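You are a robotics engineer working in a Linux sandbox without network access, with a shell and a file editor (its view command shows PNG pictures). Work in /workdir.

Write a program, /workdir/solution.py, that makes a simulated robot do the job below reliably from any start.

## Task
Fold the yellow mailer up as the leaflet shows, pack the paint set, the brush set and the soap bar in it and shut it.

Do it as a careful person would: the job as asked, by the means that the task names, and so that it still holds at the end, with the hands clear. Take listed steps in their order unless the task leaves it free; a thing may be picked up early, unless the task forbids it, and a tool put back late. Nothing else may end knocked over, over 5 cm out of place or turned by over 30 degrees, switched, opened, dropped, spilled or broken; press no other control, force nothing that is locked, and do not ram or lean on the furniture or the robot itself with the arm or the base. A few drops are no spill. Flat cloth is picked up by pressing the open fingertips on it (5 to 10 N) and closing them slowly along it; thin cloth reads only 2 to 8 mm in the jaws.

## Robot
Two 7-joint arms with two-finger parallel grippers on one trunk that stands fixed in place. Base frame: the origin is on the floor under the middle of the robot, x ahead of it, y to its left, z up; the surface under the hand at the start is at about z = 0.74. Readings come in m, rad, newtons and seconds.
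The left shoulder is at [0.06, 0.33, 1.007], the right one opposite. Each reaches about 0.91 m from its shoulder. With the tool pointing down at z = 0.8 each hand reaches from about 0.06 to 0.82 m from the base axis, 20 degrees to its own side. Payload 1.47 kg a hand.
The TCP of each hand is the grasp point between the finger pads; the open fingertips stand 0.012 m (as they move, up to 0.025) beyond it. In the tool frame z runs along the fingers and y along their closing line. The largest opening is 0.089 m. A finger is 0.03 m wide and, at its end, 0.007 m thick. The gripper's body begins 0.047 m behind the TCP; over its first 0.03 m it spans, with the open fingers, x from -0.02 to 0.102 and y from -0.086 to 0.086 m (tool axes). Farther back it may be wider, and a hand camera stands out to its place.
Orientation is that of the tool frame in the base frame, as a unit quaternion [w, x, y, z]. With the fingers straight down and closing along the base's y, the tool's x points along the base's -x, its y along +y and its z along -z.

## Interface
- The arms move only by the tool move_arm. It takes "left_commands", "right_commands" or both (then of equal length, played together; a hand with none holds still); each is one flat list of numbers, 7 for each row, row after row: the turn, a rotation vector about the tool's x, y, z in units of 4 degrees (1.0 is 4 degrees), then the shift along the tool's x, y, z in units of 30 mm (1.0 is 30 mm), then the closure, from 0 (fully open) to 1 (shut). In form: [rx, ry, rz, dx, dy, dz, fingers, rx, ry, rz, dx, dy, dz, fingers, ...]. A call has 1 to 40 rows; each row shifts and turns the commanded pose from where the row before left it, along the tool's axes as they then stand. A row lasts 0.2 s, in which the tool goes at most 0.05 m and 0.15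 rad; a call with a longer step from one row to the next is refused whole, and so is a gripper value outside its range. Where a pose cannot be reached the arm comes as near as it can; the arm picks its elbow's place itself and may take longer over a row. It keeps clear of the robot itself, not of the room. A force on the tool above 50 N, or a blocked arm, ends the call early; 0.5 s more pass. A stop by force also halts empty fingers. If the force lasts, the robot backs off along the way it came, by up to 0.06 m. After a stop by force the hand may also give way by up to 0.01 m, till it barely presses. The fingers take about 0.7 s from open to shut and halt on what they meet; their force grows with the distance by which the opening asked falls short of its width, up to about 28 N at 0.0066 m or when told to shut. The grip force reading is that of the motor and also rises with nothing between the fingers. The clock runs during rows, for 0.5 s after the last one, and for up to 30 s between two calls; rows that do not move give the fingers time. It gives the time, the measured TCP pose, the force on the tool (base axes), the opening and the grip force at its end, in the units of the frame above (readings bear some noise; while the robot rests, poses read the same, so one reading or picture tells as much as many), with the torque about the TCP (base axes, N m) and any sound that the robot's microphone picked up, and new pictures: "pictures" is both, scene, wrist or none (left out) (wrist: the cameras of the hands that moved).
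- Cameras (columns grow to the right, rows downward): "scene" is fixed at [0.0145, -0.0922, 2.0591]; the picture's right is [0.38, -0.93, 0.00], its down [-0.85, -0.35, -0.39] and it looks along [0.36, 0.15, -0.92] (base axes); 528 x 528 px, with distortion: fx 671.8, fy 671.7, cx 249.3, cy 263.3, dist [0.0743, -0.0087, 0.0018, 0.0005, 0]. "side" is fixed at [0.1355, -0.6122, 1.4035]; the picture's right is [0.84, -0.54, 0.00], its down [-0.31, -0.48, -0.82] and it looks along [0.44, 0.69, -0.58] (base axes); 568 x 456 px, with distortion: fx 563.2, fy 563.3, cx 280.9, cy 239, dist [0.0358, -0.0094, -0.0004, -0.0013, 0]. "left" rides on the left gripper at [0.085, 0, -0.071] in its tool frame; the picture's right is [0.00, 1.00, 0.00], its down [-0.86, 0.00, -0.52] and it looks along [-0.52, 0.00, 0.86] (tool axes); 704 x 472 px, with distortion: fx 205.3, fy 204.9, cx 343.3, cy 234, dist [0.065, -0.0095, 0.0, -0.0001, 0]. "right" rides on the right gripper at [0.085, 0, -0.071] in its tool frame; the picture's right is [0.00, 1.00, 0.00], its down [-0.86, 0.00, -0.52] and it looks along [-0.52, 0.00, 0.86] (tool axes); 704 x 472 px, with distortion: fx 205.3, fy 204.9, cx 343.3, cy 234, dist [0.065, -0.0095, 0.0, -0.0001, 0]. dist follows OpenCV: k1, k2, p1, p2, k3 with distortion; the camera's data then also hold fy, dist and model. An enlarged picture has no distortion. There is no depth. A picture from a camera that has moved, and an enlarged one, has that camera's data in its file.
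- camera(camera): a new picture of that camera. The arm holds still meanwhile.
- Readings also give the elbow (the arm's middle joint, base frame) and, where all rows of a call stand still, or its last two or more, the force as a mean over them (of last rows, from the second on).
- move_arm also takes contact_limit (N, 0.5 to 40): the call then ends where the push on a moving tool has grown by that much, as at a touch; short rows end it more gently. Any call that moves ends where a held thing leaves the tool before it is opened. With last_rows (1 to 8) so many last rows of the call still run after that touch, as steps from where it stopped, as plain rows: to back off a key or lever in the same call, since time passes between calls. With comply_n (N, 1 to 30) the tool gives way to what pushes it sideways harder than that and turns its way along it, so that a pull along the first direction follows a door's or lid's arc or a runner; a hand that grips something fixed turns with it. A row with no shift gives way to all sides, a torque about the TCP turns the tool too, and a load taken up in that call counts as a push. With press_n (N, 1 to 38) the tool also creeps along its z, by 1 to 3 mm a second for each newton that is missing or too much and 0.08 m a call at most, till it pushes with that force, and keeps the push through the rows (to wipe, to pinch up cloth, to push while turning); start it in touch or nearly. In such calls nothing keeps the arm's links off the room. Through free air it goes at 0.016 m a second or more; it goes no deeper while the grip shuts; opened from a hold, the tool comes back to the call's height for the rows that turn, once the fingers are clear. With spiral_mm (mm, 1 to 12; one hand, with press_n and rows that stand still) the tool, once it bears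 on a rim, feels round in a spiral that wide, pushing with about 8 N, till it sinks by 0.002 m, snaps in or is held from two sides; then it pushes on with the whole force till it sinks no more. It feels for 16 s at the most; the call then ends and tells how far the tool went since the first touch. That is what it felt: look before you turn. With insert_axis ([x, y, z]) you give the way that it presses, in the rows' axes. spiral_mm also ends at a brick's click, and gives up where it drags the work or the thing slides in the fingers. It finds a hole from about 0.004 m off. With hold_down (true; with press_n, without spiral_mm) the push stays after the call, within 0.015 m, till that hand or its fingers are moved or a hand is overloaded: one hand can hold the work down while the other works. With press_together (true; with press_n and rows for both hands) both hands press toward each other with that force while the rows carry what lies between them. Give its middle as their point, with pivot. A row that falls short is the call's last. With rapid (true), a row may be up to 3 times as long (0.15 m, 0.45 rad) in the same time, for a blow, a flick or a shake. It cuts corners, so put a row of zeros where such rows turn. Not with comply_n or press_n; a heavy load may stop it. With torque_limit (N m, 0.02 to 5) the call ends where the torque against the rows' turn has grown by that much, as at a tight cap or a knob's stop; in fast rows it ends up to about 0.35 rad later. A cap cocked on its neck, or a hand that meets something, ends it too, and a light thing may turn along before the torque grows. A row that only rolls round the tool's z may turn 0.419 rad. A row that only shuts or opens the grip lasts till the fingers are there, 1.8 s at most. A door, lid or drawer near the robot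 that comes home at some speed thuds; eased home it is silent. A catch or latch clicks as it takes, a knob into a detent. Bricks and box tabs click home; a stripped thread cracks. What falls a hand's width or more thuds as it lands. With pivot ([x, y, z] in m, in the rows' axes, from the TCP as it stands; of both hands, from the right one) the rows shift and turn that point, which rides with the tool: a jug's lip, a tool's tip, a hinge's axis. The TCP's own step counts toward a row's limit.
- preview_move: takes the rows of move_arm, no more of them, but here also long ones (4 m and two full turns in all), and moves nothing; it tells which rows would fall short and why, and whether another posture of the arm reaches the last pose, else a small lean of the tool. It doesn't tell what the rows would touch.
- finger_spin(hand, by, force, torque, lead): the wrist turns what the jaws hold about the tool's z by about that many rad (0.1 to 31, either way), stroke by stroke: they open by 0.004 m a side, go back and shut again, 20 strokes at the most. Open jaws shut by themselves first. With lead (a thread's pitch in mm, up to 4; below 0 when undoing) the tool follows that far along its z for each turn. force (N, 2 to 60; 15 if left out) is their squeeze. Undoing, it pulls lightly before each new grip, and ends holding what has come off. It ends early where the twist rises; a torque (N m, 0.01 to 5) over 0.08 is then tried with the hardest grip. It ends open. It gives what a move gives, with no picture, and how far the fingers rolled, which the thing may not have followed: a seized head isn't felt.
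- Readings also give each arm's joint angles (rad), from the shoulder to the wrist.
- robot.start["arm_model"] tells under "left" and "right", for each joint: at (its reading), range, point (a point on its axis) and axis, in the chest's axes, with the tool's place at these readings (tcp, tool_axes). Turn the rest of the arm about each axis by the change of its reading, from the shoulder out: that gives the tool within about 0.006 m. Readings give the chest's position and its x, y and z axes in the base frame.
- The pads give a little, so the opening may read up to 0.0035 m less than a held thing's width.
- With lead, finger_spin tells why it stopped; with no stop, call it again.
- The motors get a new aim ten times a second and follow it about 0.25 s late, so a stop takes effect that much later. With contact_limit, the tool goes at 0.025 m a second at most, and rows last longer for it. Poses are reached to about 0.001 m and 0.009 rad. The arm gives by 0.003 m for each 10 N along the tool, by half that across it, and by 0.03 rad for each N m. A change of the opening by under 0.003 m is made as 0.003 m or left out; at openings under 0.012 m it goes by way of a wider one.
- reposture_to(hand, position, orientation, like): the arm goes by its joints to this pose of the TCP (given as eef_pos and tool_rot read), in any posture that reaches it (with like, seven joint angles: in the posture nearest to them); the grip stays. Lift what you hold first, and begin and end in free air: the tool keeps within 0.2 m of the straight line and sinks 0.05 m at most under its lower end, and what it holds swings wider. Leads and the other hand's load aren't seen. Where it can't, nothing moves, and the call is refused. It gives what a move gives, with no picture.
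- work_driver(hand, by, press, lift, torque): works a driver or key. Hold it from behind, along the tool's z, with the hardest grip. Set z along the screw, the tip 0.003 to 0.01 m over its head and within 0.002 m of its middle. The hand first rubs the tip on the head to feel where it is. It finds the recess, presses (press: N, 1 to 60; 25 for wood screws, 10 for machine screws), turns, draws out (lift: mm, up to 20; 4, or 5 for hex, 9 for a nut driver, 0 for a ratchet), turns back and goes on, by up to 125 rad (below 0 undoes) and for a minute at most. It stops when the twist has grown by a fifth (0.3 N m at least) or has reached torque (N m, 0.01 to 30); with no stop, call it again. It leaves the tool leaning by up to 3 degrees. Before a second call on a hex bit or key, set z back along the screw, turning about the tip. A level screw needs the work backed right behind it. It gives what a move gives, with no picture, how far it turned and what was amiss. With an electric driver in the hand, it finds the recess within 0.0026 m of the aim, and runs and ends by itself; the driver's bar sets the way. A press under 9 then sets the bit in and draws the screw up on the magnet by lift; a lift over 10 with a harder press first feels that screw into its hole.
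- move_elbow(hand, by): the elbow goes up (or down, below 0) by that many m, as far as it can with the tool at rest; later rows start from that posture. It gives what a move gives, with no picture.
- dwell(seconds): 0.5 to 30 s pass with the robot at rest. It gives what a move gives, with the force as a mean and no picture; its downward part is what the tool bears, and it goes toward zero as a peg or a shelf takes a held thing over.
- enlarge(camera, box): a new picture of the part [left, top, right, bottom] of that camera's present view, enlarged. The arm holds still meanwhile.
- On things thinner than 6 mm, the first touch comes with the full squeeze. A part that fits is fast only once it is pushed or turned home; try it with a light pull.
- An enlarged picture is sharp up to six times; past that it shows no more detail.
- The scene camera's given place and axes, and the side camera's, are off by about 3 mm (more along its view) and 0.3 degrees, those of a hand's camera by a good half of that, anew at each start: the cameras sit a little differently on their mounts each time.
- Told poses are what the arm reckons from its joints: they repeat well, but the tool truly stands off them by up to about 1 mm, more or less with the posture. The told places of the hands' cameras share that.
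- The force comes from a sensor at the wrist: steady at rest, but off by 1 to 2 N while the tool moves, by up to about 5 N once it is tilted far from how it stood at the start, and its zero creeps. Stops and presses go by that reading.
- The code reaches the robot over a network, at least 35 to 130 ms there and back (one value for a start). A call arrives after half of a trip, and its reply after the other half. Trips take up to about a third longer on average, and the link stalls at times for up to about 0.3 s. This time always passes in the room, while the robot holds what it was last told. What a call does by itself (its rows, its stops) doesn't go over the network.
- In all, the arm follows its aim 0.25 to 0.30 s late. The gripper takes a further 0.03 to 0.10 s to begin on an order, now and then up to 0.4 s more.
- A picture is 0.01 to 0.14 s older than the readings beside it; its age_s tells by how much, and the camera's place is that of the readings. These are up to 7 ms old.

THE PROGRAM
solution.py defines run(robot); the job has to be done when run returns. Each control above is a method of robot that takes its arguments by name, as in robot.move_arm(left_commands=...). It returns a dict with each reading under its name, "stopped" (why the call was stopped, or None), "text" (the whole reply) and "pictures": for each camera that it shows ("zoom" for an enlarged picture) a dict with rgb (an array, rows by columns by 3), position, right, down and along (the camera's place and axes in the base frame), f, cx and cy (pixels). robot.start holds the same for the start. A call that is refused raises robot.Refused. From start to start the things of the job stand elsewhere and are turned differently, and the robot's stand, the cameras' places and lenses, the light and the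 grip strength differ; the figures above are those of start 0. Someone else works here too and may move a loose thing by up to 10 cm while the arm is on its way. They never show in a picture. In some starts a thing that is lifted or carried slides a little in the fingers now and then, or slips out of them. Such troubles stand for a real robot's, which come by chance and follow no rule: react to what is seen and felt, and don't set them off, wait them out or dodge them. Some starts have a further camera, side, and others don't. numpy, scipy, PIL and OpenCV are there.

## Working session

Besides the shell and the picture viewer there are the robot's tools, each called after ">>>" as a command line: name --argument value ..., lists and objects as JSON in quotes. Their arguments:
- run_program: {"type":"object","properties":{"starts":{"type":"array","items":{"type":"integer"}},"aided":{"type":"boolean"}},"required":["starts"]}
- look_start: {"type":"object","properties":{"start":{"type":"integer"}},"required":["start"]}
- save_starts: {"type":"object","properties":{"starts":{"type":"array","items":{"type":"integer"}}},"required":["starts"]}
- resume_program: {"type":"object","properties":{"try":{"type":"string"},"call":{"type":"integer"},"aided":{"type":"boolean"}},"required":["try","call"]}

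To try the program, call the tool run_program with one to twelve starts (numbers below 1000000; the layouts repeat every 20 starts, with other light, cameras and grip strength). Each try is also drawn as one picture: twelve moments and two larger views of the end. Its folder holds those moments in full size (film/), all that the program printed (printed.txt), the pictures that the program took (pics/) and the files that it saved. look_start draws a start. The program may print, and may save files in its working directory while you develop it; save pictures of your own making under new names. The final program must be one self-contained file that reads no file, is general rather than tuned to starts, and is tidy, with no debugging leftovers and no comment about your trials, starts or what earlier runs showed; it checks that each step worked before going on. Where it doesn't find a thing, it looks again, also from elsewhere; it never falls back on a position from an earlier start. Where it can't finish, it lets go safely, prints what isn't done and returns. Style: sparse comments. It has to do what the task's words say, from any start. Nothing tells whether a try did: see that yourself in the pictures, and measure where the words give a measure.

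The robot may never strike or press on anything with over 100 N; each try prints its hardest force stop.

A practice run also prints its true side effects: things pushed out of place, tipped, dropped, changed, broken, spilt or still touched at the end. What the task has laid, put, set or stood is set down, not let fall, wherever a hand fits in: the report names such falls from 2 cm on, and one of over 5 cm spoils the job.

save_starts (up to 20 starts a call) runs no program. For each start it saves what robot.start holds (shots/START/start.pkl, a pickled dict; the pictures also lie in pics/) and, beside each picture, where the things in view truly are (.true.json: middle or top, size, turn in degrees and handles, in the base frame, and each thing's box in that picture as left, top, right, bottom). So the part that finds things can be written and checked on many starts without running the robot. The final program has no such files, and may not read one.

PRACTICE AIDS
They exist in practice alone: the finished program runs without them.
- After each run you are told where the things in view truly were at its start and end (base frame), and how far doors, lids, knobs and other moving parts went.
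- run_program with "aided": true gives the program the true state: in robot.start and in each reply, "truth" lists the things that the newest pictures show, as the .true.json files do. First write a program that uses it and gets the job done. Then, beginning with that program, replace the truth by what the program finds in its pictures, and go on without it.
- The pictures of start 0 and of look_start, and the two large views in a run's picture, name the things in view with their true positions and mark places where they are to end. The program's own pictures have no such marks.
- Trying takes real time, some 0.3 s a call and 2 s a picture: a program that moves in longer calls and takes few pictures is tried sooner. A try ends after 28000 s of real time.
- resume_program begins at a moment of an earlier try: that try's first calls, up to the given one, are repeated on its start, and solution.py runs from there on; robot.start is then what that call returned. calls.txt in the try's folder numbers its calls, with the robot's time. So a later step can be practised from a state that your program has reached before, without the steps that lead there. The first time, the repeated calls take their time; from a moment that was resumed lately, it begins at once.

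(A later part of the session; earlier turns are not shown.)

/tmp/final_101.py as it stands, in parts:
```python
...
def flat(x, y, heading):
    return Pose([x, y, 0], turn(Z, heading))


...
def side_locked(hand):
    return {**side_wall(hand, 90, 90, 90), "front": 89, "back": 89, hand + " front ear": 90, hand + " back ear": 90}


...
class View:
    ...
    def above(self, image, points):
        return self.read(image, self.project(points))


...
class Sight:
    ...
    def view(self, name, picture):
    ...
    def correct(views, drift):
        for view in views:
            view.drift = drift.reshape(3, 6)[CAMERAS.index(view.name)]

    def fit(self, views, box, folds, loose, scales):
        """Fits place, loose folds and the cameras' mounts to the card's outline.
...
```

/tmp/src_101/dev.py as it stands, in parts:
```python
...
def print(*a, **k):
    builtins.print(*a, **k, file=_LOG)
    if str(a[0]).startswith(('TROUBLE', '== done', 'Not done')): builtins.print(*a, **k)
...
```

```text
start 129: the program ran to its end; ended at 1355 s after 641 calls; force stops 0; side effects: none; picture: runs/102_start129/film.png
truly, at the start (base frame, m): yellow mailer middle [0.59, 0.009, 0.741], turned -129.0 degrees; paint set middle [0.59, 0.293, 0.749], turned 24.0 degrees; yellow mailer inside top [0.593, 0.007, 0.743], turned -129.0 degrees; brush set middle [0.58, -0.431, 0.748], turned 9.0 degrees; soap bar middle [0.772, 0.337, 0.749], turned 107.0 degrees; yellow mailer left front ear middle [0.594, 0.158, 0.741], turned to -0.0 degrees (shut 90.0, open 0.0); yellow mailer right inner wall middle [0.467, -0.141, 0.741], turned to 0.0 degrees (shut 90.0, open 0.0); yellow mailer right wall top middle [0.489, -0.114, 0.741], turned to 0.0 degrees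 (shut 90.0, open 0.0); yellow mailer front wall middle [0.519, 0.068, 0.741], turned to 0.0 degrees (shut 90.0, open 0.0); yellow mailer right outer wall middle [0.511, -0.087, 0.741], turned to 0.0 degrees (shut 90.0, open 0.0); yellow mailer right front ear middle [0.445, -0.023, 0.741], turned to -0.0 degrees (shut 90.0, open 0.0); yellow mailer right back ear middle [0.587, -0.14, 0.741], turned to 0.0 degrees (shut 90.0, open 0.0); yellow mailer left outer wall middle [0.67, 0.106, 0.741], turned to 0.0 degrees (shut 90.0, open 0.0); yellow mailer left wall top middle [0.692, 0.133, 0.741], turned to 0.0 degrees (shut 90.0, open 0.0); yellow mailer left inner wall middle [0.714, 0.159, 0.741], turned to 0.0 degrees (shut 90.0, open 0.0); yellow mailer right lid wing middle [0.667, -0.19, 0.741], turned to 0.0 degrees (shut 90.0, open 0.0)
truly, at the end (base frame, m): yellow mailer middle [0.527, -0.002, 0.741], turned -88.0 degrees; paint set middle [0.529, 0.017, 0.752], turned -178.0 degrees; yellow mailer inside top [0.531, -0.002, 0.743], turned -88.0 degrees; brush set middle [0.516, -0.004, 0.769], turned -88.0 degrees; soap bar middle [0.529, -0.046, 0.752], turned 7.0 degrees; yellow mailer right wall top middle [0.529, -0.092, 0.804], turned to 93.0 degrees (shut 90.0, open 0.0); yellow mailer left wall top middle [0.524, 0.088, 0.804], turned to 92.8 degrees (shut 90.0, open 0.0); yellow mailer right front ear middle [0.495, -0.093, 0.772], turned to 89.5 degrees (shut 90.0, open 0.0); yellow mailer left front ear middle [0.49, 0.087, 0.772], turned to 89.5 degrees (shut 90.0, open 0.0); yellow mailer right outer wall middle [0.529, -0.096, 0.773], turned to 89.6 degrees (shut 90.0, open 0.0); yellow mailer left outer wall middle [0.524, 0.091, 0.773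], turned to 89.6 degrees (shut 90.0, open 0.0); yellow mailer right lid wing middle [0.529, -0.084, 0.78], turned to 88.8 degrees (shut 90.0, open 0.0); yellow mailer right inner wall middle [0.529, -0.088, 0.773], turned to 86.5 degrees (shut 90.0, open 0.0); yellow mailer left lid wing middle [0.525, 0.08, 0.78], turned to 89.0 degrees (shut 90.0, open 0.0); yellow mailer left inner wall middle [0.524, 0.084, 0.773], turned to 86.6 degrees (shut 90.0, open 0.0); yellow mailer right back ear middle [0.563, -0.091, 0.771], turned to 89.6 degrees (shut 90.0, open 0.0)
truly, parts that move: yellow mailer left front ear turns from 90 (shut) to 0 (open) degrees: -0 at the start, -0.3 to 149.7 on the way, 89.5 at the end; yellow mailer right inner wall turns from 90 (shut) to 0 (open) degrees: 0 at the start, 0 to 109.3 on the way, 86.5 at the end; yellow mailer right wall top turns from 90 (shut) to 0 (open) degrees: 0 at the start, -0.1 to 98.3 on the way, 93 at the end; yellow mailer front wall turns from 90 (shut) to 0 (open) degrees: 0 at the start, 0 to 134.3 on the way, 89.4 at the end; yellow mailer right outer wall turns from 90 (shut) to 0 (open) degrees: 0 at the start, 0 to 92.6 on the way, 89.6 at the end; yellow mailer right front ear turns from 90 (shut) to 0 (open) degrees: -0 at the start, -0.3 to 149.5 on the way, 89.5 at the end; yellow mailer right back ear turns from 90 (shut) to 0 (open) degrees: 0 at the start, -1.2 to 151.4 on the way, 89.6 at the end; yellow mailer left outer wall turns from 90 (shut) to 0 (open) degrees: 0 at the start, 0 to 90.4 on the way, 89.6 at the end
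shut lid: the lid doesn't stay shut
shut lid: the lid doesn't stay shut
shut lid: the lid doesn't stay shut
shut lid: the lid doesn't stay shut
shut lid: the lid doesn't stay shut
shut lid: the lid doesn't stay shut
shut lid: the lid doesn't stay shut
Not done: tuck the lid in

start 130: the program ran to its end; ended at 892 s after 441 calls; force stops 0; side effects: none; picture: runs/102_start130/film.png
truly, at the start (base frame, m): yellow mailer middle [0.556, 0.033, 0.741], turned -105.0 degrees; paint set middle [0.788, 0.374, 0.749], turned 14.0 degrees; yellow mailer inside top [0.56, 0.032, 0.743], turned -105.0 degrees; brush set middle [0.579, -0.353, 0.748], turned 174.0 degrees; soap bar middle [0.745, 0.169, 0.749], turned -3.0 degrees; yellow mailer right front ear middle [0.437, -0.056, 0.741], turned to -0.0 degrees (shut 90.0, open 0.0); yellow mailer right wall top middle [0.515, -0.121, 0.741], turned to 0.0 degrees (shut 90.0, open 0.0); yellow mailer right inner wall middle [0.506, -0.154, 0.741], turned to 0.0 degrees (shut 90.0, open 0.0); yellow mailer right outer wall middle [0.524, -0.088, 0.741], turned to 0.0 degrees (shut 90.0, open 0.0); yellow mailer left front ear middle [0.499, 0.17, 0.741], turned to -0.0 degrees (shut 90.0, open 0.0); yellow mailer right back ear middle [0.614, -0.104, 0.741], turned to 0.0 degrees (shut 90.0, open 0.0); yellow mailer front wall middle [0.467, 0.057, 0.741], turned to 0.0 degrees (shut 90.0, open 0.0); yellow mailer left wall top middle [0.598, 0.187, 0.741], turned to 0.0 degrees (shut 90.0, open 0.0); yellow mailer left inner wall middle [0.607, 0.221, 0.741], turned to 0.0 degrees (shut 90.0, open 0.0); yellow mailer left outer wall middle [0.589, 0.154, 0.741], turned to 0.0 degrees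 (shut 90.0, open 0.0); yellow mailer back wall middle [0.646, 0.009, 0.741], turned to -0.0 degrees (shut 90.0, open 0.0)
truly, at the end (base frame, m): yellow mailer middle [0.523, -0.003, 0.741], turned -90.0 degrees; paint set middle [0.524, 0.015, 0.752], turned -180.0 degrees; yellow mailer inside top [0.527, -0.003, 0.743], turned -90.0 degrees; brush set middle [0.51, -0.005, 0.769], turned 90.0 degrees; soap bar middle [0.515, -0.053, 0.752], turned 180.0 degrees; yellow mailer right wall top middle [0.523, -0.093, 0.804], turned to 93.1 degrees (shut 90.0, open 0.0); yellow mailer left wall top middle [0.523, 0.087, 0.804], turned to 93.0 degrees (shut 90.0, open 0.0); yellow mailer right front ear middle [0.489, -0.093, 0.772], turned to 89.5 degrees (shut 90.0, open 0.0); yellow mailer left front ear middle [0.488, 0.087, 0.772], turned to 89.5 degrees (shut 90.0, open 0.0); yellow mailer right outer wall middle [0.523, -0.096, 0.773], turned to 89.6 degrees (shut 90.0, open 0.0); yellow mailer left outer wall middle [0.523, 0.091, 0.773], turned to 89.6 degrees (shut 90.0, open 0.0); yellow mailer right lid wing middle [0.524, -0.085, 0.779], turned to 89.0 degrees (shut 90.0, open 0.0); yellow mailer right inner wall middle [0.523, -0.089, 0.773], turned to 86.3 degrees (shut 90.0, open 0.0); yellow mailer left lid wing middle [0.523, 0.08, 0.779], turned to 89.0 degrees (shut 90.0, open 0.0); yellow mailer left inner wall middle [0.523, 0.084, 0.773], turned to 86.4 degrees (shut 90.0, open 0.0); yellow mailer right back ear middle [0.557, -0.093, 0.771], turned to 89.6 degrees (shut 90.0, open 0.0)
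truly, parts that move: yellow mailer right front ear turns from 90 (shut) to 0 (open) degrees: -0 at the start, -0.3 to 148.3 on the way, 89.5 at the end; yellow mailer right wall top turns from 90 (shut) to 0 (open) degrees: 0 at the start, -0.1 to 98.2 on the way, 93.1 at the end; yellow mailer right inner wall turns from 90 (shut) to 0 (open) degrees: 0 at the start, 0 to 108.5 on the way, 86.3 at the end; yellow mailer right outer wall turns from 90 (shut) to 0 (open) degrees: 0 at the start, 0 to 92.8 on the way, 89.6 at the end; yellow mailer left front ear turns from 90 (shut) to 0 (open) degrees: -0 at the start, -0.4 to 149.5 on the way, 89.5 at the end; yellow mailer right back ear turns from 90 (shut) to 0 (open) degrees: 0 at the start, -1.3 to 151.9 on the way, 89.6 at the end; yellow mailer front wall turns from 90 (shut) to 0 (open) degrees: 0 at the start, 0 to 134.4 on the way, 89.2 at the end; yellow mailer left wall top turns from 90 (shut) to 0 (open) degrees: 0 at the start, -0.1 to 98.4 on the way, 93 at the end
raise front: stopped in row 8 (left hand): the held thing left the tool; the commanded pose is now the measured one
The mailer is packed and shut.

start 131: the program ran to its end; ended at 887 s after 412 calls; force stops 0; side effects: none; picture: runs/102_start131/film.png
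truly, at the start (base frame, m): yellow mailer middle [0.454, -0.043, 0.741], turned -87.0 degrees; paint set middle [0.491, 0.246, 0.749], turned 61.0 degrees; yellow mailer inside top [0.458, -0.043, 0.743], turned -87.0 degrees; brush set middle [0.369, -0.49, 0.748], turned 85.0 degrees; soap bar middle [0.585, 0.145, 0.749], turned -108.0 degrees; yellow mailer left inner wall middle [0.444, 0.151, 0.741], turned to 0.0 degrees (shut 90.0, open 0.0); yellow mailer left wall top middle [0.445, 0.117, 0.741], turned to 0.0 degrees (shut 90.0, open 0.0); yellow mailer left outer wall middle [0.447, 0.082, 0.741], turned to 0.0 degrees (shut 90.0, open 0.0); yellow mailer left front ear middle [0.356, 0.07, 0.741], turned to -0.0 degrees (shut 90.0, open 0.0); yellow mailer left back ear middle [0.539, 0.079, 0.741], turned to 0.0 degrees (shut 90.0, open 0.0); yellow mailer right outer wall middle [0.46, -0.168, 0.741], turned to 0.0 degrees (shut 90.0, open 0.0); yellow mailer right wall top middle [0.462, -0.202, 0.741], turned to 0.0 degrees (shut 90.0, open 0.0); yellow mailer right front ear middle [0.368, -0.165, 0.741], turned to -0.0 degrees (shut 90.0, open 0.0); yellow mailer right inner wall middle [0.464, -0.237, 0.741], turned to 0.0 degrees (shut 90.0, open 0.0); yellow mailer left lid wing middle [0.633, 0.072, 0.741], turned to 0.0 degrees (shut 90.0, open 0.0); yellow mailer right back ear middle [0.551, -0.155, 0.741], turned to 0.0 degrees (shut 90.0, open 0.0)
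truly, at the end (base frame, m): yellow mailer middle [0.523, 0.001, 0.741], turned -89.0 degrees; paint set middle [0.523, 0.018, 0.752], turned -179.0 degrees; yellow mailer inside top [0.527, 0.001, 0.743], turned -89.0 degrees; brush set middle [0.511, 0.0, 0.769], turned 91.0 degrees; soap bar middle [0.517, -0.05, 0.752], turned 0.0 degrees; yellow mailer left wall top middle [0.522, 0.091, 0.804], turned to 93.3 degrees (shut 90.0, open 0.0); yellow mailer right wall top middle [0.525, -0.089, 0.804], turned to 92.7 degrees (shut 90.0, open 0.0); yellow mailer left front ear middle [0.488, 0.091, 0.772], turned to 89.5 degrees (shut 90.0, open 0.0); yellow mailer right front ear middle [0.49, -0.089, 0.772], turned to 89.5 degrees (shut 90.0, open 0.0); yellow mailer left outer wall middle [0.522, 0.095, 0.773], turned to 89.6 degrees (shut 90.0, open 0.0); yellow mailer right outer wall middle [0.525, -0.092, 0.773], turned to 89.6 degrees (shut 90.0, open 0.0); yellow mailer left lid wing middle [0.522, 0.084, 0.779], turned to 89.0 degrees (shut 90.0, open 0.0); yellow mailer left inner wall middle [0.522, 0.088, 0.773], turned to 86.0 degrees (shut 90.0, open 0.0); yellow mailer right lid wing middle [0.525, -0.081, 0.779], turned to 89.0 degrees (shut 90.0, open 0.0); yellow mailer right inner wall middle [0.524, -0.085, 0.773], turned to 86.6 degrees (shut 90.0, open 0.0); yellow mailer left back ear middle [0.556, 0.092, 0.771], turned to 89.6 degrees (shut 90.0, open 0.0)
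truly, parts that move: yellow mailer left inner wall turns from 90 (shut) to 0 (open) degrees: 0 at the start, 0 to 108.5 on the way, 86 at the end; yellow mailer left wall top turns from 90 (shut) to 0 (open) degrees: 0 at the start, 0 to 98.5 on the way, 93.3 at the end; yellow mailer left outer wall turns from 90 (shut) to 0 (open) degrees: 0 at the start, 0 to 90.4 on the way, 89.6 at the end; yellow mailer left front ear turns from 90 (shut) to 0 (open) degrees: -0 at the start, -0.2 to 151.6 on the way, 89.5 at the end; yellow mailer left back ear turns from 90 (shut) to 0 (open) degrees: 0 at the start, -1.4 to 149.7 on the way, 89.6 at the end; yellow mailer right outer wall turns from 90 (shut) to 0 (open) degrees: 0 at the start, 0 to 93.2 on the way, 89.6 at the end; yellow mailer right wall top turns from 90 (shut) to 0 (open) degrees: 0 at the start, 0 to 98.2 on the way, 92.7 at the end; yellow mailer right front ear turns from 90 (shut) to 0 (open) degrees: -0 at the start, -0.3 to 148.4 on the way, 89.5 at the end
pack: stopped in row 1 (left hand): the held thing left the tool; the commanded pose is now the measured one
pack: stopped in row 12 (left hand): the held thing left the tool; the commanded pose is now the measured one
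The mailer is packed and shut.

start 132: the program ran to its end; ended at 1211 s after 545 calls; force stops 0; side effects: none; picture: runs/102_start132/film.png
truly, at the start (base frame, m): yellow mailer middle [0.544, 0.092, 0.741], turned -122.0 degrees; paint set middle [0.507, 0.473, 0.749], turned 18.0 degrees; yellow mailer inside top [0.548, 0.089, 0.743], turned -122.0 degrees; brush set middle [0.47, -0.236, 0.748], turned 122.0 degrees; soap bar middle [0.627, 0.465, 0.749], turned -31.0 degrees; yellow mailer right inner wall middle [0.442, -0.073, 0.741], turned to 0.0 degrees (shut 90.0, open 0.0); yellow mailer right wall top middle [0.46, -0.044, 0.741], turned to 0.0 degrees (shut 90.0, open 0.0); yellow mailer right outer wall middle [0.478, -0.015, 0.741], turned to 0.0 degrees (shut 90.0, open 0.0); yellow mailer right front ear middle [0.404, 0.04, 0.741], turned to -0.0 degrees (shut 90.0, open 0.0); yellow mailer right back ear middle [0.56, -0.057, 0.741], turned to 0.0 degrees (shut 90.0, open 0.0); yellow mailer left front ear middle [0.528, 0.24, 0.741], turned to -0.0 degrees (shut 90.0, open 0.0); yellow mailer front wall middle [0.466, 0.141, 0.741], turned to 0.0 degrees (shut 90.0, open 0.0); yellow mailer back wall middle [0.623, 0.042, 0.741], turned to -0.0 degrees (shut 90.0, open 0.0); yellow mailer right lid wing middle [0.646, -0.096, 0.741], turned to 0.0 degrees (shut 90.0, open 0.0); yellow mailer left outer wall middle [0.61, 0.198, 0.741], turned to 0.0 degrees (shut 90.0, open 0.0); yellow mailer left wall top middle [0.629, 0.227, 0.741], turned to 0.0 degrees (shut 90.0, open 0.0)
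truly, at the end (base frame, m): yellow mailer middle [0.524, 0.002, 0.741], turned -89.0 degrees; paint set middle [0.525, 0.021, 0.752], turned -179.0 degrees; yellow mailer inside top [0.528, 0.002, 0.743], turned -89.0 degrees; brush set middle [0.513, 0.0, 0.769], turned 90.0 degrees; soap bar middle [0.518, -0.047, 0.752], turned -180.0 degrees; yellow mailer left wall top middle [0.523, 0.092, 0.804], turned to 93.3 degrees (shut 90.0, open 0.0); yellow mailer right wall top middle [0.525, -0.088, 0.804], turned to 93.0 degrees (shut 90.0, open 0.0); yellow mailer left front ear middle [0.489, 0.092, 0.772], turned to 89.5 degrees (shut 90.0, open 0.0); yellow mailer right front ear middle [0.491, -0.089, 0.772], turned to 89.5 degrees (shut 90.0, open 0.0); yellow mailer left outer wall middle [0.523, 0.095, 0.773], turned to 89.6 degrees (shut 90.0, open 0.0); yellow mailer right outer wall middle [0.525, -0.092, 0.773], turned to 89.6 degrees (shut 90.0, open 0.0); yellow mailer left lid wing middle [0.523, 0.084, 0.779], turned to 89.0 degrees (shut 90.0, open 0.0); yellow mailer left inner wall middle [0.523, 0.088, 0.773], turned to 86.0 degrees (shut 90.0, open 0.0); yellow mailer right lid wing middle [0.526, -0.081, 0.779], turned to 88.8 degrees (shut 90.0, open 0.0); yellow mailer right inner wall middle [0.525, -0.085, 0.773], turned to 86.5 degrees (shut 90.0, open 0.0); yellow mailer left back ear middle [0.556, 0.092, 0.771], turned to 89.6 degrees (shut 90.0, open 0.0)
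truly, parts that move: yellow mailer right inner wall turns from 90 (shut) to 0 (open) degrees: 0 at the start, 0 to 108.6 on the way, 86.5 at the end; yellow mailer right wall top turns from 90 (shut) to 0 (open) degrees: 0 at the start, -0.1 to 98.2 on the way, 93 at the end; yellow mailer right outer wall turns from 90 (shut) to 0 (open) degrees: 0 at the start, 0 to 92.7 on the way, 89.6 at the end; yellow mailer right front ear turns from 90 (shut) to 0 (open) degrees: -0 at the start, -0.1 to 149.2 on the way, 89.5 at the end; yellow mailer right back ear turns from 90 (shut) to 0 (open) degrees: 0 at the start, -1.3 to 151.1 on the way, 89.6 at the end; yellow mailer left front ear turns from 90 (shut) to 0 (open) degrees: -0 at the start, -0.1 to 149.1 on the way, 89.5 at the end; yellow mailer front wall turns from 90 (shut) to 0 (open) degrees: 0 at the start, 0 to 134 on the way, 89.5 at the end; yellow mailer back wall turns from 90 (shut) to 0 (open) degrees: -0 at the start, -0.9 to 136.1 on the way, 90.9 at the end
shut lid: the lid doesn't stay shut
shut lid: the lid doesn't stay shut
shut lid: the lid doesn't stay shut
shut lid: the lid doesn't stay shut
shut lid: the lid doesn't stay shut
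shut lid: the lid doesn't stay shut
shut lid: the lid doesn't stay shut
Not done: tuck the lid in

start 133: the program ran to its end; ended at 865 s after 415 calls; force stops 0; side effects: none; picture: runs/102_start133/film.png
truly, at the start (base frame, m): yellow mailer middle [0.402, -0.009, 0.741], turned -65.0 degrees; paint set middle [0.495, 0.432, 0.749], turned 66.0 degrees; yellow mailer inside top [0.406, -0.007, 0.743], turned -65.0 degrees; brush set middle [0.376, -0.388, 0.748], turned -108.0 degrees; soap bar middle [0.515, 0.271, 0.749], turned -168.0 degrees; yellow mailer right outer wall middle [0.455, -0.122, 0.741], turned to 0.0 degrees (shut 90.0, open 0.0); yellow mailer right wall top middle [0.47, -0.153, 0.741], turned to 0.0 degrees (shut 90.0, open 0.0); yellow mailer right back ear middle [0.535, -0.076, 0.741], turned to 0.0 degrees (shut 90.0, open 0.0); yellow mailer right inner wall middle [0.485, -0.184, 0.741], turned to 0.0 degrees (shut 90.0, open 0.0); yellow mailer right front ear middle [0.369, -0.154, 0.741], turned to -0.0 degrees (shut 90.0, open 0.0); yellow mailer left back ear middle [0.435, 0.137, 0.741], turned to 0.0 degrees (shut 90.0, open 0.0); yellow mailer left lid wing middle [0.525, 0.166, 0.741], turned to 0.0 degrees (shut 90.0, open 0.0); yellow mailer back wall middle [0.486, 0.031, 0.741], turned to -0.0 degrees (shut 90.0, open 0.0); yellow mailer left inner wall middle [0.319, 0.167, 0.741], turned to 0.0 degrees (shut 90.0, open 0.0); yellow mailer front wall middle [0.318, -0.048, 0.741], turned to 0.0 degrees (shut 90.0, open 0.0); yellow mailer left wall top middle [0.334, 0.136, 0.741], turned to 0.0 degrees (shut 90.0, open 0.0)
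truly, at the end (base frame, m): yellow mailer middle [0.525, -0.002, 0.741], turned -89.0 degrees; paint set middle [0.525, 0.017, 0.752], turned -179.0 degrees; yellow mailer inside top [0.529, -0.002, 0.743], turned -89.0 degrees; brush set middle [0.512, -0.005, 0.769], turned 91.0 degrees; soap bar middle [0.518, -0.051, 0.752], turned 1.0 degrees; yellow mailer right wall top middle [0.526, -0.092, 0.804], turned to 93.0 degrees (shut 90.0, open 0.0); yellow mailer left wall top middle [0.523, 0.089, 0.804], turned to 92.8 degrees (shut 90.0, open 0.0); yellow mailer right front ear middle [0.492, -0.092, 0.772], turned to 89.5 degrees (shut 90.0, open 0.0); yellow mailer left front ear middle [0.489, 0.088, 0.772], turned to 89.5 degrees (shut 90.0, open 0.0); yellow mailer right outer wall middle [0.526, -0.095, 0.773], turned to 89.6 degrees (shut 90.0, open 0.0); yellow mailer left outer wall middle [0.523, 0.092, 0.773], turned to 89.6 degrees (shut 90.0, open 0.0); yellow mailer right lid wing middle [0.526, -0.084, 0.779], turned to 89.0 degrees (shut 90.0, open 0.0); yellow mailer right inner wall middle [0.526, -0.088, 0.773], turned to 86.3 degrees (shut 90.0, open 0.0); yellow mailer left lid wing middle [0.523, 0.081, 0.779], turned to 89.0 degrees (shut 90.0, open 0.0); yellow mailer left inner wall middle [0.523, 0.085, 0.773], turned to 86.6 degrees (shut 90.0, open 0.0); yellow mailer left back ear middle [0.557, 0.089, 0.771], turned to 89.6 degrees (shut 90.0, open 0.0)
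truly, parts that move: yellow mailer right outer wall turns from 90 (shut) to 0 (open) degrees: 0 at the start, 0 to 92.7 on the way, 89.6 at the end; yellow mailer right wall top turns from 90 (shut) to 0 (open) degrees: 0 at the start, 0 to 98.1 on the way, 93 at the end; yellow mailer right back ear turns from 90 (shut) to 0 (open) degrees: 0 at the start, -1.3 to 150.7 on the way, 89.6 at the end; yellow mailer right inner wall turns from 90 (shut) to 0 (open) degrees: 0 at the start, 0 to 109.3 on the way, 86.3 at the end; yellow mailer right front ear turns from 90 (shut) to 0 (open) degrees: -0 at the start, -0.1 to 148.9 on the way, 89.5 at the end; yellow mailer left back ear turns from 90 (shut) to 0 (open) degrees: 0 at the start, -1.2 to 151.3 on the way, 89.6 at the end; yellow mailer left lid wing turns from 90 (shut) to 0 (open) degrees: 0 at the start, -0.3 to 93.8 on the way, 89 at the end; yellow mailer back wall turns from 90 (shut) to 0 (open) degrees: -0 at the start, -0.1 to 136.1 on the way, 91.2 at the end
The mailer is packed and shut.

start 134: the program ran to its end; ended at 851 s after 404 calls; force stops 0; side effects: none; picture: runs/102_start134/film.png
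truly, at the start (base frame, m): yellow mailer middle [0.505, -0.097, 0.741], turned -102.0 degrees; paint set middle [0.479, 0.232, 0.749], turned -24.0 degrees; yellow mailer inside top [0.508, -0.098, 0.743], turned -102.0 degrees; brush set middle [0.543, -0.395, 0.748], turned -138.0 degrees; soap bar middle [0.65, 0.273, 0.749], turned 123.0 degrees; yellow mailer right outer wall middle [0.478, -0.219, 0.741], turned to 0.0 degrees (shut 90.0, open 0.0); yellow mailer right wall top middle [0.471, -0.253, 0.741], turned to 0.0 degrees (shut 90.0, open 0.0); yellow mailer right front ear middle [0.39, -0.192, 0.741], turned to -0.0 degrees (shut 90.0, open 0.0); yellow mailer right inner wall middle [0.464, -0.287, 0.741], turned to 0.0 degrees (shut 90.0, open 0.0); yellow mailer right back ear middle [0.57, -0.231, 0.741], turned to 0.0 degrees (shut 90.0, open 0.0); yellow mailer front wall middle [0.414, -0.077, 0.741], turned to 0.0 degrees (shut 90.0, open 0.0); yellow mailer back wall middle [0.596, -0.116, 0.741], turned to -0.0 degrees (shut 90.0, open 0.0); yellow mailer left front ear middle [0.44, 0.037, 0.741], turned to -0.0 degrees (shut 90.0, open 0.0); yellow mailer left inner wall middle [0.545, 0.093, 0.741], turned to 0.0 degrees (shut 90.0, open 0.0); yellow mailer left wall top middle [0.538, 0.06, 0.741], turned to 0.0 degrees (shut 90.0, open 0.0); yellow mailer left outer wall middle [0.531, 0.025, 0.741], turned to 0.0 degrees (shut 90.0, open 0.0)
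truly, at the end (base frame, m): yellow mailer middle [0.524, -0.004, 0.741], turned -89.0 degrees; paint set middle [0.524, 0.012, 0.752], turned -179.0 degrees; yellow mailer inside top [0.528, -0.004, 0.743], turned -89.0 degrees; brush set middle [0.512, -0.008, 0.769], turned 90.0 degrees; soap bar middle [0.515, -0.056, 0.752], turned 0.0 degrees; yellow mailer right wall top middle [0.525, -0.095, 0.804], turned to 92.8 degrees (shut 90.0, open 0.0); yellow mailer left wall top middle [0.522, 0.086, 0.804], turned to 93.0 degrees (shut 90.0, open 0.0); yellow mailer right front ear middle [0.49, -0.095, 0.772], turned to 89.5 degrees (shut 90.0, open 0.0); yellow mailer right outer wall middle [0.525, -0.098, 0.773], turned to 89.6 degrees (shut 90.0, open 0.0); yellow mailer left front ear middle [0.488, 0.085, 0.772], turned to 89.5 degrees (shut 90.0, open 0.0); yellow mailer right lid wing middle [0.525, -0.087, 0.779], turned to 89.0 degrees (shut 90.0, open 0.0); yellow mailer right inner wall middle [0.525, -0.091, 0.773], turned to 86.5 degrees (shut 90.0, open 0.0); yellow mailer left outer wall middle [0.522, 0.089, 0.773], turned to 89.6 degrees (shut 90.0, open 0.0); yellow mailer left lid wing middle [0.523, 0.078, 0.779], turned to 89.0 degrees (shut 90.0, open 0.0); yellow mailer left inner wall middle [0.522, 0.082, 0.773], turned to 86.4 degrees (shut 90.0, open 0.0); yellow mailer right back ear middle [0.558, -0.094, 0.771], turned to 89.6 degrees (shut 90.0, open 0.0)
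truly, parts that move: yellow mailer right outer wall turns from 90 (shut) to 0 (open) degrees: 0 at the start, 0 to 93.1 on the way, 89.6 at the end; yellow mailer right wall top turns from 90 (shut) to 0 (open) degrees: 0 at the start, 0 to 98.3 on the way, 92.8 at the end; yellow mailer right front ear turns from 90 (shut) to 0 (open) degrees: -0 at the start, -0.2 to 149.2 on the way, 89.5 at the end; yellow mailer right inner wall turns from 90 (shut) to 0 (open) degrees: 0 at the start, 0 to 109.4 on the way, 86.5 at the end; yellow mailer right back ear turns from 90 (shut) to 0 (open) degrees: 0 at the start, -1.2 to 151 on the way, 89.6 at the end; yellow mailer front wall turns from 90 (shut) to 0 (open) degrees: 0 at the start, 0 to 134.1 on the way, 89.2 at the end; yellow mailer back wall turns from 90 (shut) to 0 (open) degrees: -0 at the start, -0 to 136.2 on the way, 91.2 at the end; yellow mailer left front ear turns from 90 (shut) to 0 (open) degrees: -0 at the start, -0.1 to 150.6 on the way, 89.5 at the end
The mailer is packed and shut.

start 135: the program ran to its end; ended at 870 s after 400 calls; force stops 0; side effects: none; picture: runs/102_start135/film.png
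truly, at the start (base frame, m): yellow mailer middle [0.558, 0.07, 0.741], turned -85.0 degrees; paint set middle [0.697, 0.336, 0.749], turned 89.0 degrees; yellow mailer inside top [0.562, 0.07, 0.743], turned -85.0 degrees; brush set middle [0.516, -0.281, 0.748], turned -173.0 degrees; soap bar middle [0.584, 0.476, 0.749], turned 77.0 degrees; yellow mailer right wall top middle [0.571, -0.09, 0.741], turned to 0.0 degrees (shut 90.0, open 0.0); yellow mailer right front ear middle [0.476, -0.055, 0.741], turned to -0.0 degrees (shut 90.0, open 0.0); yellow mailer right outer wall middle [0.568, -0.055, 0.741], turned to 0.0 degrees (shut 90.0, open 0.0); yellow mailer left inner wall middle [0.543, 0.263, 0.741], turned to 0.0 degrees (shut 90.0, open 0.0); yellow mailer right inner wall middle [0.574, -0.124, 0.741], turned to 0.0 degrees (shut 90.0, open 0.0); yellow mailer left wall top middle [0.545, 0.229, 0.741], turned to 0.0 degrees (shut 90.0, open 0.0); yellow mailer left outer wall middle [0.548, 0.194, 0.741], turned to 0.0 degrees (shut 90.0, open 0.0); yellow mailer right back ear middle [0.659, -0.04, 0.741], turned to 0.0 degrees (shut 90.0, open 0.0); yellow mailer front wall middle [0.466, 0.062, 0.741], turned to 0.0 degrees (shut 90.0, open 0.0); yellow mailer left back ear middle [0.64, 0.194, 0.741], turned to 0.0 degrees (shut 90.0, open 0.0); yellow mailer left front ear middle [0.458, 0.179, 0.741], turned to -0.0 degrees (shut 90.0, open 0.0)
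truly, at the end (base frame, m): yellow mailer middle [0.526, -0.001, 0.741], turned -90.0 degrees; paint set middle [0.524, 0.016, 0.752], turned -179.0 degrees; yellow mailer inside top [0.53, -0.001, 0.743], turned -90.0 degrees; brush set middle [0.513, -0.003, 0.769], turned 90.0 degrees; soap bar middle [0.516, -0.051, 0.752], turned 180.0 degrees; yellow mailer right wall top middle [0.527, -0.092, 0.804], turned to 92.9 degrees (shut 90.0, open 0.0); yellow mailer left wall top middle [0.526, 0.089, 0.804], turned to 93.0 degrees (shut 90.0, open 0.0); yellow mailer right front ear middle [0.493, -0.092, 0.772], turned to 89.5 degrees (shut 90.0, open 0.0); yellow mailer left front ear middle [0.491, 0.088, 0.772], turned to 89.5 degrees (shut 90.0, open 0.0); yellow mailer right outer wall middle [0.527, -0.095, 0.773], turned to 89.6 degrees (shut 90.0, open 0.0); yellow mailer left outer wall middle [0.526, 0.092, 0.773], turned to 89.6 degrees (shut 90.0, open 0.0); yellow mailer right lid wing middle [0.527, -0.084, 0.779], turned to 89.0 degrees (shut 90.0, open 0.0); yellow mailer right inner wall middle [0.527, -0.088, 0.773], turned to 86.5 degrees (shut 90.0, open 0.0); yellow mailer left lid wing middle [0.526, 0.081, 0.779], turned to 89.0 degrees (shut 90.0, open 0.0); yellow mailer left inner wall middle [0.526, 0.085, 0.773], turned to 86.3 degrees (shut 90.0, open 0.0); yellow mailer right back ear middle [0.56, -0.091, 0.771], turned to 89.6 degrees (shut 90.0, open 0.0)
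truly, parts that move: yellow mailer right wall top turns from 90 (shut) to 0 (open) degrees: 0 at the start, 0 to 98.3 on the way, 92.9 at the end; yellow mailer right front ear turns from 90 (shut) to 0 (open) degrees: -0 at the start, -0.2 to 149.2 on the way, 89.5 at the end; yellow mailer right outer wall turns from 90 (shut) to 0 (open) degrees: 0 at the start, 0 to 93.1 on the way, 89.6 at the end; yellow mailer left inner wall turns from 90 (shut) to 0 (open) degrees: 0 at the start, 0 to 108.7 on the way, 86.3 at the end; yellow mailer right inner wall turns from 90 (shut) to 0 (open) degrees: 0 at the start, 0 to 108.8 on the way, 86.5 at the end; yellow mailer left wall top turns from 90 (shut) to 0 (open) degrees: 0 at the start, -0.1 to 98.4 on the way, 93 at the end; yellow mailer left outer wall turns from 90 (shut) to 0 (open) degrees: 0 at the start, 0 to 90.4 on the way, 89.6 at the end; yellow mailer right back ear turns from 90 (shut) to 0 (open) degrees: 0 at the start, -1.3 to 150.8 on the way, 89.6 at the end
The mailer is packed and shut.
```

```bash
cd /workdir && cat > /tmp/ends.py <<'E'
import glob, json, sys, numpy as np
from PIL import Image, ImageDraw
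def crop(f, r=(150,110), size=(420,308), at=(0.526,0,0.785)):
    im=Image.open(f).convert('RGB'); j=json.load(open(f[:-4]+'.json'))
    p=np.array(at)-np.array(j['position'])
    z=p@np.array(j['along']); x=j['cx']+j['f']*(p@np.array(j['right']))/z; y=j['cy']+j['f']*(p@np.array(j['down']))/z
    t=im.crop((int(x-r[0]),int(y-r[1]),int(x+r[0]),int(y+r[1]))).resize(size,Image.LANCZOS)
    ImageDraw.Draw(t).text((4,4),f.split('/')[1]+' '+f.split('/')[-1],fill=(255,0,0)); return t
if __name__=='__main__':
    tiles=[]
    for s in (125,128,129,132):
        tiles.append(crop(sorted(glob.glob(f'runs/102_start{s}/pics/*_left.png'))[-1]))
    for s in (125,128,129,132):
        tiles.append(crop(sorted(glob.glob(f'runs/102_start{s}/pics/*_scene.png'))[-1],(75,55)))
    W=Image.new('RGB',(420*4,308*2))
    for i,t in enumerate(tiles): W.paste(t,(i%4*420,i//4*308))
    W.save('/tmp/ends.png')
E
python3 /tmp/ends.py; ls runs/102_start125/pics | tail -12; sed -n 385,440p runs/102_start125/calls.txt | cut -c1-110
```

```text
566_scene.json
566_scene.png
567_left.json
567_left.png
568_right.json
568_right.png
582_scene.json
582_scene.png
583_left.json
583_left.png
584_right.json
584_right.png
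385 838.4 s camera
386 838.5 s camera
387 838.6 s camera
388 843.7 s move_arm
389 844.9 s move_arm
390 846.2 s move_arm
391 846.3 s camera
392 846.4 s camera
393 846.6 s camera
394 851.9 s move_arm
395 852.0 s camera
396 852.1 s camera
397 852.2 s camera
398 853.4 s move_arm
399 855.3 s move_arm
400 856.5 s move_arm
401 857.6 s move_arm
402 858.6 s move_arm
403 859.6 s move_arm
404 866.3 s move_arm
405 869.7 s move_arm
406 890.3 s dwell
407 891.4 s move_arm
408 892.4 s move_arm
409 895.4 s move_arm
410 899.1 s move_arm
411 899.2 s camera
412 899.3 s camera
413 899.5 s camera
414 904.5 s move_arm
415 905.7 s move_arm
416 906.9 s move_arm
417 907.0 s camera
418 907.2 s camera
419 907.3 s camera
420 912.4 s move_arm
421 912.5 s camera
422 912.6 s camera
423 912.7 s camera
424 913.9 s move_arm
425 915.8 s move_arm
426 917.0 s move_arm
427 918.2 s move_arm
428 919.3 s move_arm
429 920.4 s move_arm
430 927.0 s move_arm
431 930.3 s move_arm
432 951.0 s dwell
433 952.0 s move_arm
434 953.1 s move_arm
435 955.9 s move_arm
436 959.7 s move_arm
437 959.8 s camera
438 960.0 s camera
439 960.1 s camera
440 965.1 s move_arm
```

View /tmp/ends.png

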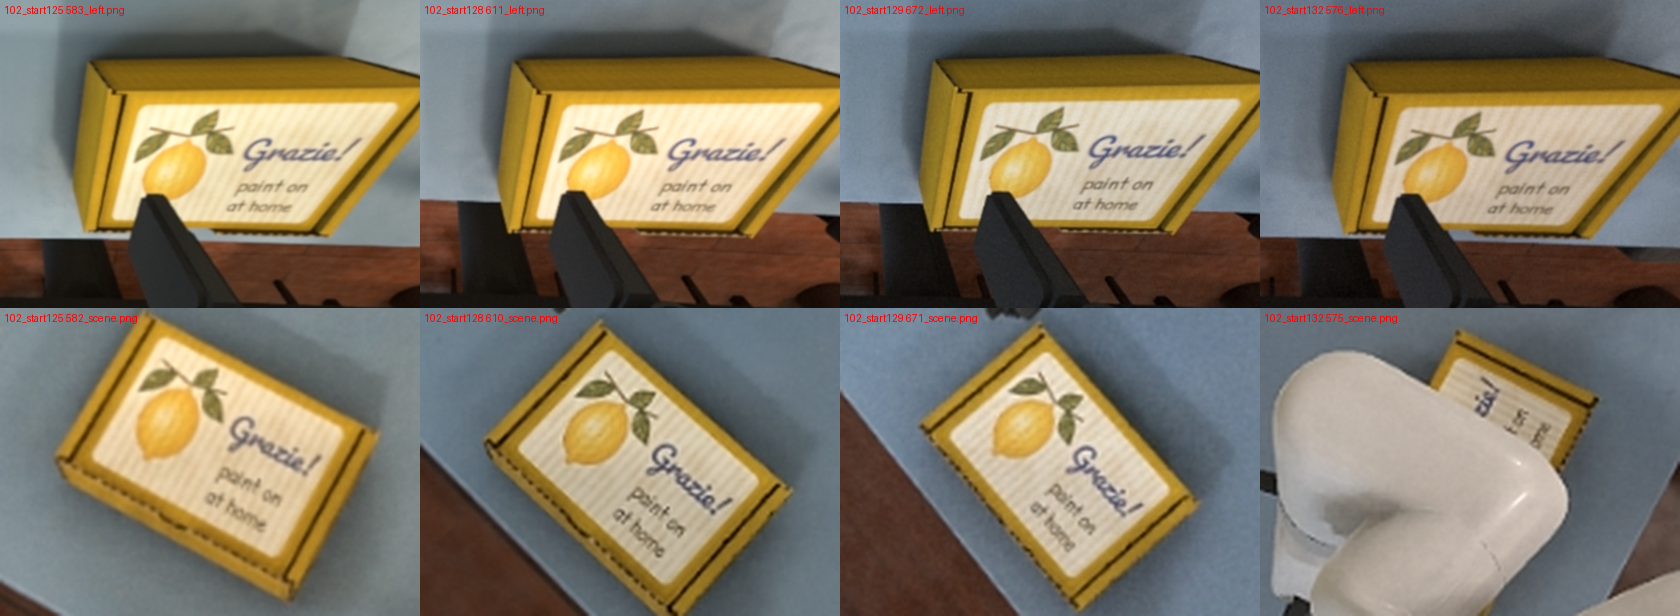

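View /workdir/runs/102_start127/film.png

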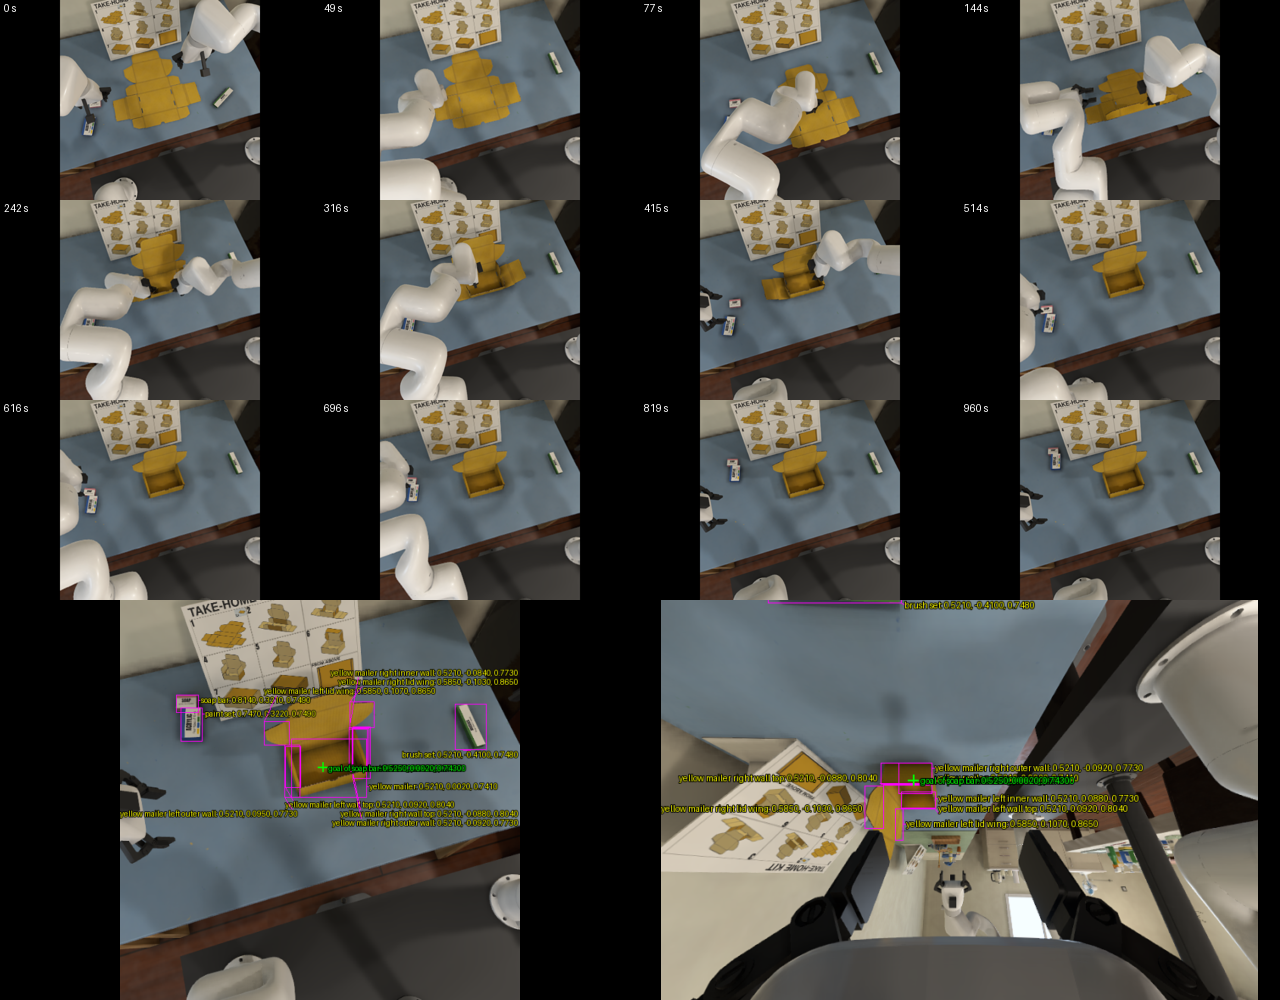

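```bash
cd /workdir && cat > /tmp/lidfit.py <<'E'
import sys, glob, json, importlib.util, numpy as np
from PIL import Image
from multiprocessing import Pool
spec=importlib.util.spec_from_file_location('S', sys.argv[1]); S=importlib.util.module_from_spec(spec); spec.loader.exec_module(S)
def pic(f):
    j=json.load(open(f[:-4]+'.json')); j={k:(np.array(v) if isinstance(v,list) else v) for k,v in j.items()}; j['rgb']=np.array(Image.open(f).convert('RGB')); return j
def one(run):
    s=S.Sight()
    for n in S.CAMERAS: s.view(n,pic(sorted(glob.glob(f'runs/{run}/pics/*_{n}.png'))[0]))
    V=[s.view(n,pic(sorted(glob.glob(f'runs/{run}/pics/*_{n}.png'))[-1])) for n in S.CAMERAS]
    folds={**S.side_locked('left'),**S.side_locked('right'),"lid": 90, "tuck": 89, "left wing": 89, "right wing": 89}
    loose={n:(8 if n in('lid','tuck','left wing','right wing') else 2) for n in s.mailer.panels if n!='floor'}
    out=[]
    for o in [{}, {"lid": 80, "tuck": 97}, {"lid": 60, "tuck": 60}, {"lid": 70, "tuck": 38}]:
        share,found,drift,normal=s.fit(V,S.flat(525,0,0),{**folds,**o},loose,(16,8,5,3,2,1.5,1.5))
        faces=found[0]@s.mailer.faces(found[1]); score=share-np.mean([v.above(v.table,faces) for v in V]); s.correct(V,s.drift)
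        sd=np.sqrt(np.diag(np.linalg.inv(normal)))[21+list(loose).index('lid')]
        out.append(f"{score:.3f} lid {found[1]['lid']:.1f}±{sd:.1f} t{found[1]['tuck']:.0f}")
    return run+' | '+' | '.join(out)
runs=[r.split('/')[1] for r in sorted(glob.glob('runs/10[12]_start*')) if '127' not in r]
with Pool(8) as p: print('\n'.join(p.map(one,runs)))
E
OMP_NUM_THREADS=1 python3 /tmp/lidfit.py /tmp/final_101.py
```

```text
101_start112 | 0.835 lid 91.0±3.7 t89 | 0.752 lid 82.4±3.3 t97 | 0.516 lid 60.1±7.9 t60 | 0.543 lid 70.8±6.7 t38
101_start113 | 0.925 lid 91.2±1.8 t89 | 0.802 lid 81.5±5.7 t97 | 0.633 lid 57.3±3.1 t62 | 0.607 lid 71.2±4.8 t38
101_start114 | 0.938 lid 90.2±2.0 t89 | 0.791 lid 83.3±3.1 t97 | 0.574 lid 61.9±5.6 t60 | 0.602 lid 70.4±6.9 t38
101_start115 | 0.559 lid 90.5±6.6 t89 | 0.569 lid 80.2±7.9 t97 | 0.483 lid 59.3±6.6 t60 | 0.493 lid 70.0±8.0 t38
101_start116 | 0.911 lid 91.7±2.9 t89 | 0.830 lid 83.4±3.9 t97 | 0.662 lid 58.8±3.1 t60 | 0.595 lid 70.7±7.0 t38
101_start117 | 0.867 lid 91.1±5.3 t89 | 0.774 lid 81.7±6.1 t97 | 0.605 lid 58.5±3.3 t61 | 0.580 lid 71.8±5.1 t38
101_start118 | 0.946 lid 91.7±2.3 t89 | 0.784 lid 81.3±5.9 t97 | 0.594 lid 58.1±3.8 t61 | 0.589 lid 71.4±4.6 t38
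101_start119 | 0.880 lid 91.8±1.6 t89 | 0.809 lid 82.4±3.9 t97 | 0.588 lid 60.4±6.1 t60 | 0.616 lid 70.3±7.5 t38
101_start120 | 0.901 lid 91.5±2.7 t89 | 0.773 lid 82.7±4.0 t97 | 0.621 lid 59.5±3.9 t60 | 0.539 lid 66.3±4.7 t38
101_start121 | 0.911 lid 91.4±2.6 t89 | 0.783 lid 83.6±3.5 t97 | 0.589 lid 60.0±8.0 t60 | 0.598 lid 70.3±7.6 t38
101_start122 | 0.954 lid 90.0±8.0 t89 | 0.922 lid 81.2±6.3 t97 | 0.705 lid 60.0±8.0 t60 | 0.728 lid 70.1±7.8 t38
101_start123 | 0.943 lid 90.7±2.6 t89 | 0.810 lid 83.5±3.9 t97 | 0.525 lid 60.0±5.0 t60 | 0.575 lid 71.6±4.2 t38
102_start124 | 0.923 lid 90.7±6.2 t89 | 0.857 lid 82.9±4.0 t97 | 0.616 lid 60.1±8.0 t60 | 0.643 lid 70.5±7.5 t38
102_start125 | 0.910 lid 90.5±2.3 t89 | 0.793 lid 81.6±3.6 t97 | 0.538 lid 60.5±7.6 t60 | 0.577 lid 70.5±6.9 t38
102_start126 | 0.890 lid 91.5±1.6 t89 | 0.776 lid 83.1±3.2 t97 | 0.606 lid 57.4±3.2 t61 | 0.523 lid 70.5±7.1 t38
102_start128 | 0.862 lid 90.1±8.0 t89 | 0.835 lid 81.7±4.4 t97 | 0.638 lid 60.6±6.4 t60 | 0.670 lid 70.1±7.5 t38
102_start129 | 0.941 lid 90.0±8.0 t89 | 0.908 lid 81.4±5.2 t97 | 0.672 lid 60.9±5.9 t60 | 0.699 lid 70.3±7.8 t38
102_start130 | 0.923 lid 92.8±1.7 t89 | 0.832 lid 80.8±6.2 t97 | 0.712 lid 59.9±8.0 t60 | 0.733 lid 69.9±7.9 t38
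102_start131 | 0.840 lid 93.0±1.8 t89 | 0.694 lid 80.2±7.8 t97 | 0.519 lid 60.9±6.6 t60 | 0.543 lid 70.0±8.0 t38
102_start132 | 0.947 lid 90.8±4.6 t89 | 0.882 lid 82.1±3.5 t97 | 0.581 lid 60.4±7.8 t60 | 0.675 lid 73.0±4.2 t38
102_start133 | 0.946 lid 91.8±1.7 t89 | 0.779 lid 83.3±4.6 t97 | 0.578 lid 55.4±4.2 t61 | 0.560 lid 70.4±7.5 t38
102_start134 | 0.898 lid 92.0±1.8 t89 | 0.778 lid 81.8±5.8 t97 | 0.567 lid 60.3±7.6 t60 | 0.585 lid 70.1±8.0 t38
102_start135 | 0.916 lid 91.1±4.8 t89 | 0.849 lid 82.7±4.1 t97 | 0.628 lid 60.0±8.0 t60 | 0.653 lid 70.3±7.6 t38
```

```bash
cd /workdir && ls runs/102_start127/pics/*_left.png | xargs -n1 basename | tr '\n' ' ' | sed 's/_left.png//g'; echo; awk '$2>480 && $2<560' runs/102_start127/calls.txt | tr '\n' ';' | sed 's/move_arm/m/g; s/camera/c/g; s/ s / /g'
```

```text
000 006 029 036 040 044 053 062 082 107 111 132 136 157 161 175 215 219 232 269 272 280 282 291 299 307 320 323 325 333 342 350 358 371 374 382 390 400 403 411 419 428 436 444 457 460 468 476 485 493 501 513 516 524 532 540 549 557 569 572 580 588 596 
234 482.4 m;235 483.2 m;236 487.4 reposture_to;237 487.5 c;238 487.6 c;239 487.7 c;240 492.0 m;241 492.1 c;242 493.6 m;243 495.4 m;244 497.0 m;245 498.2 m;246 499.2 m;247 500.4 m;248 502.8 m;249 502.9 c;250 505.6 m;251 505.6 c;252 507.1 m;253 509.0 m;254 510.6 m;255 511.8 m;256 512.8 m;257 514.0 m;258 516.5 m;259 516.5 c;260 518.1 m;261 520.1 m;262 521.7 m;263 522.9 m;264 523.9 m;265 525.1 m;266 527.5 m;267 527.6 c;268 529.5 m;269 531.5 m;270 533.1 m;271 534.3 m;272 535.3 m;273 536.5 m;274 538.9 m;275 539.0 c;276 540.9 m;277 542.8 m;278 544.4 m;279 545.6 m;280 546.6 m;281 547.8 m;282 548.8 m;283 550.2 m;284 552.4 m;285 553.6 m;286 553.7 c;287 553.8 c;288 553.9 c;289 557.9 m;290 557.9 c;
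```

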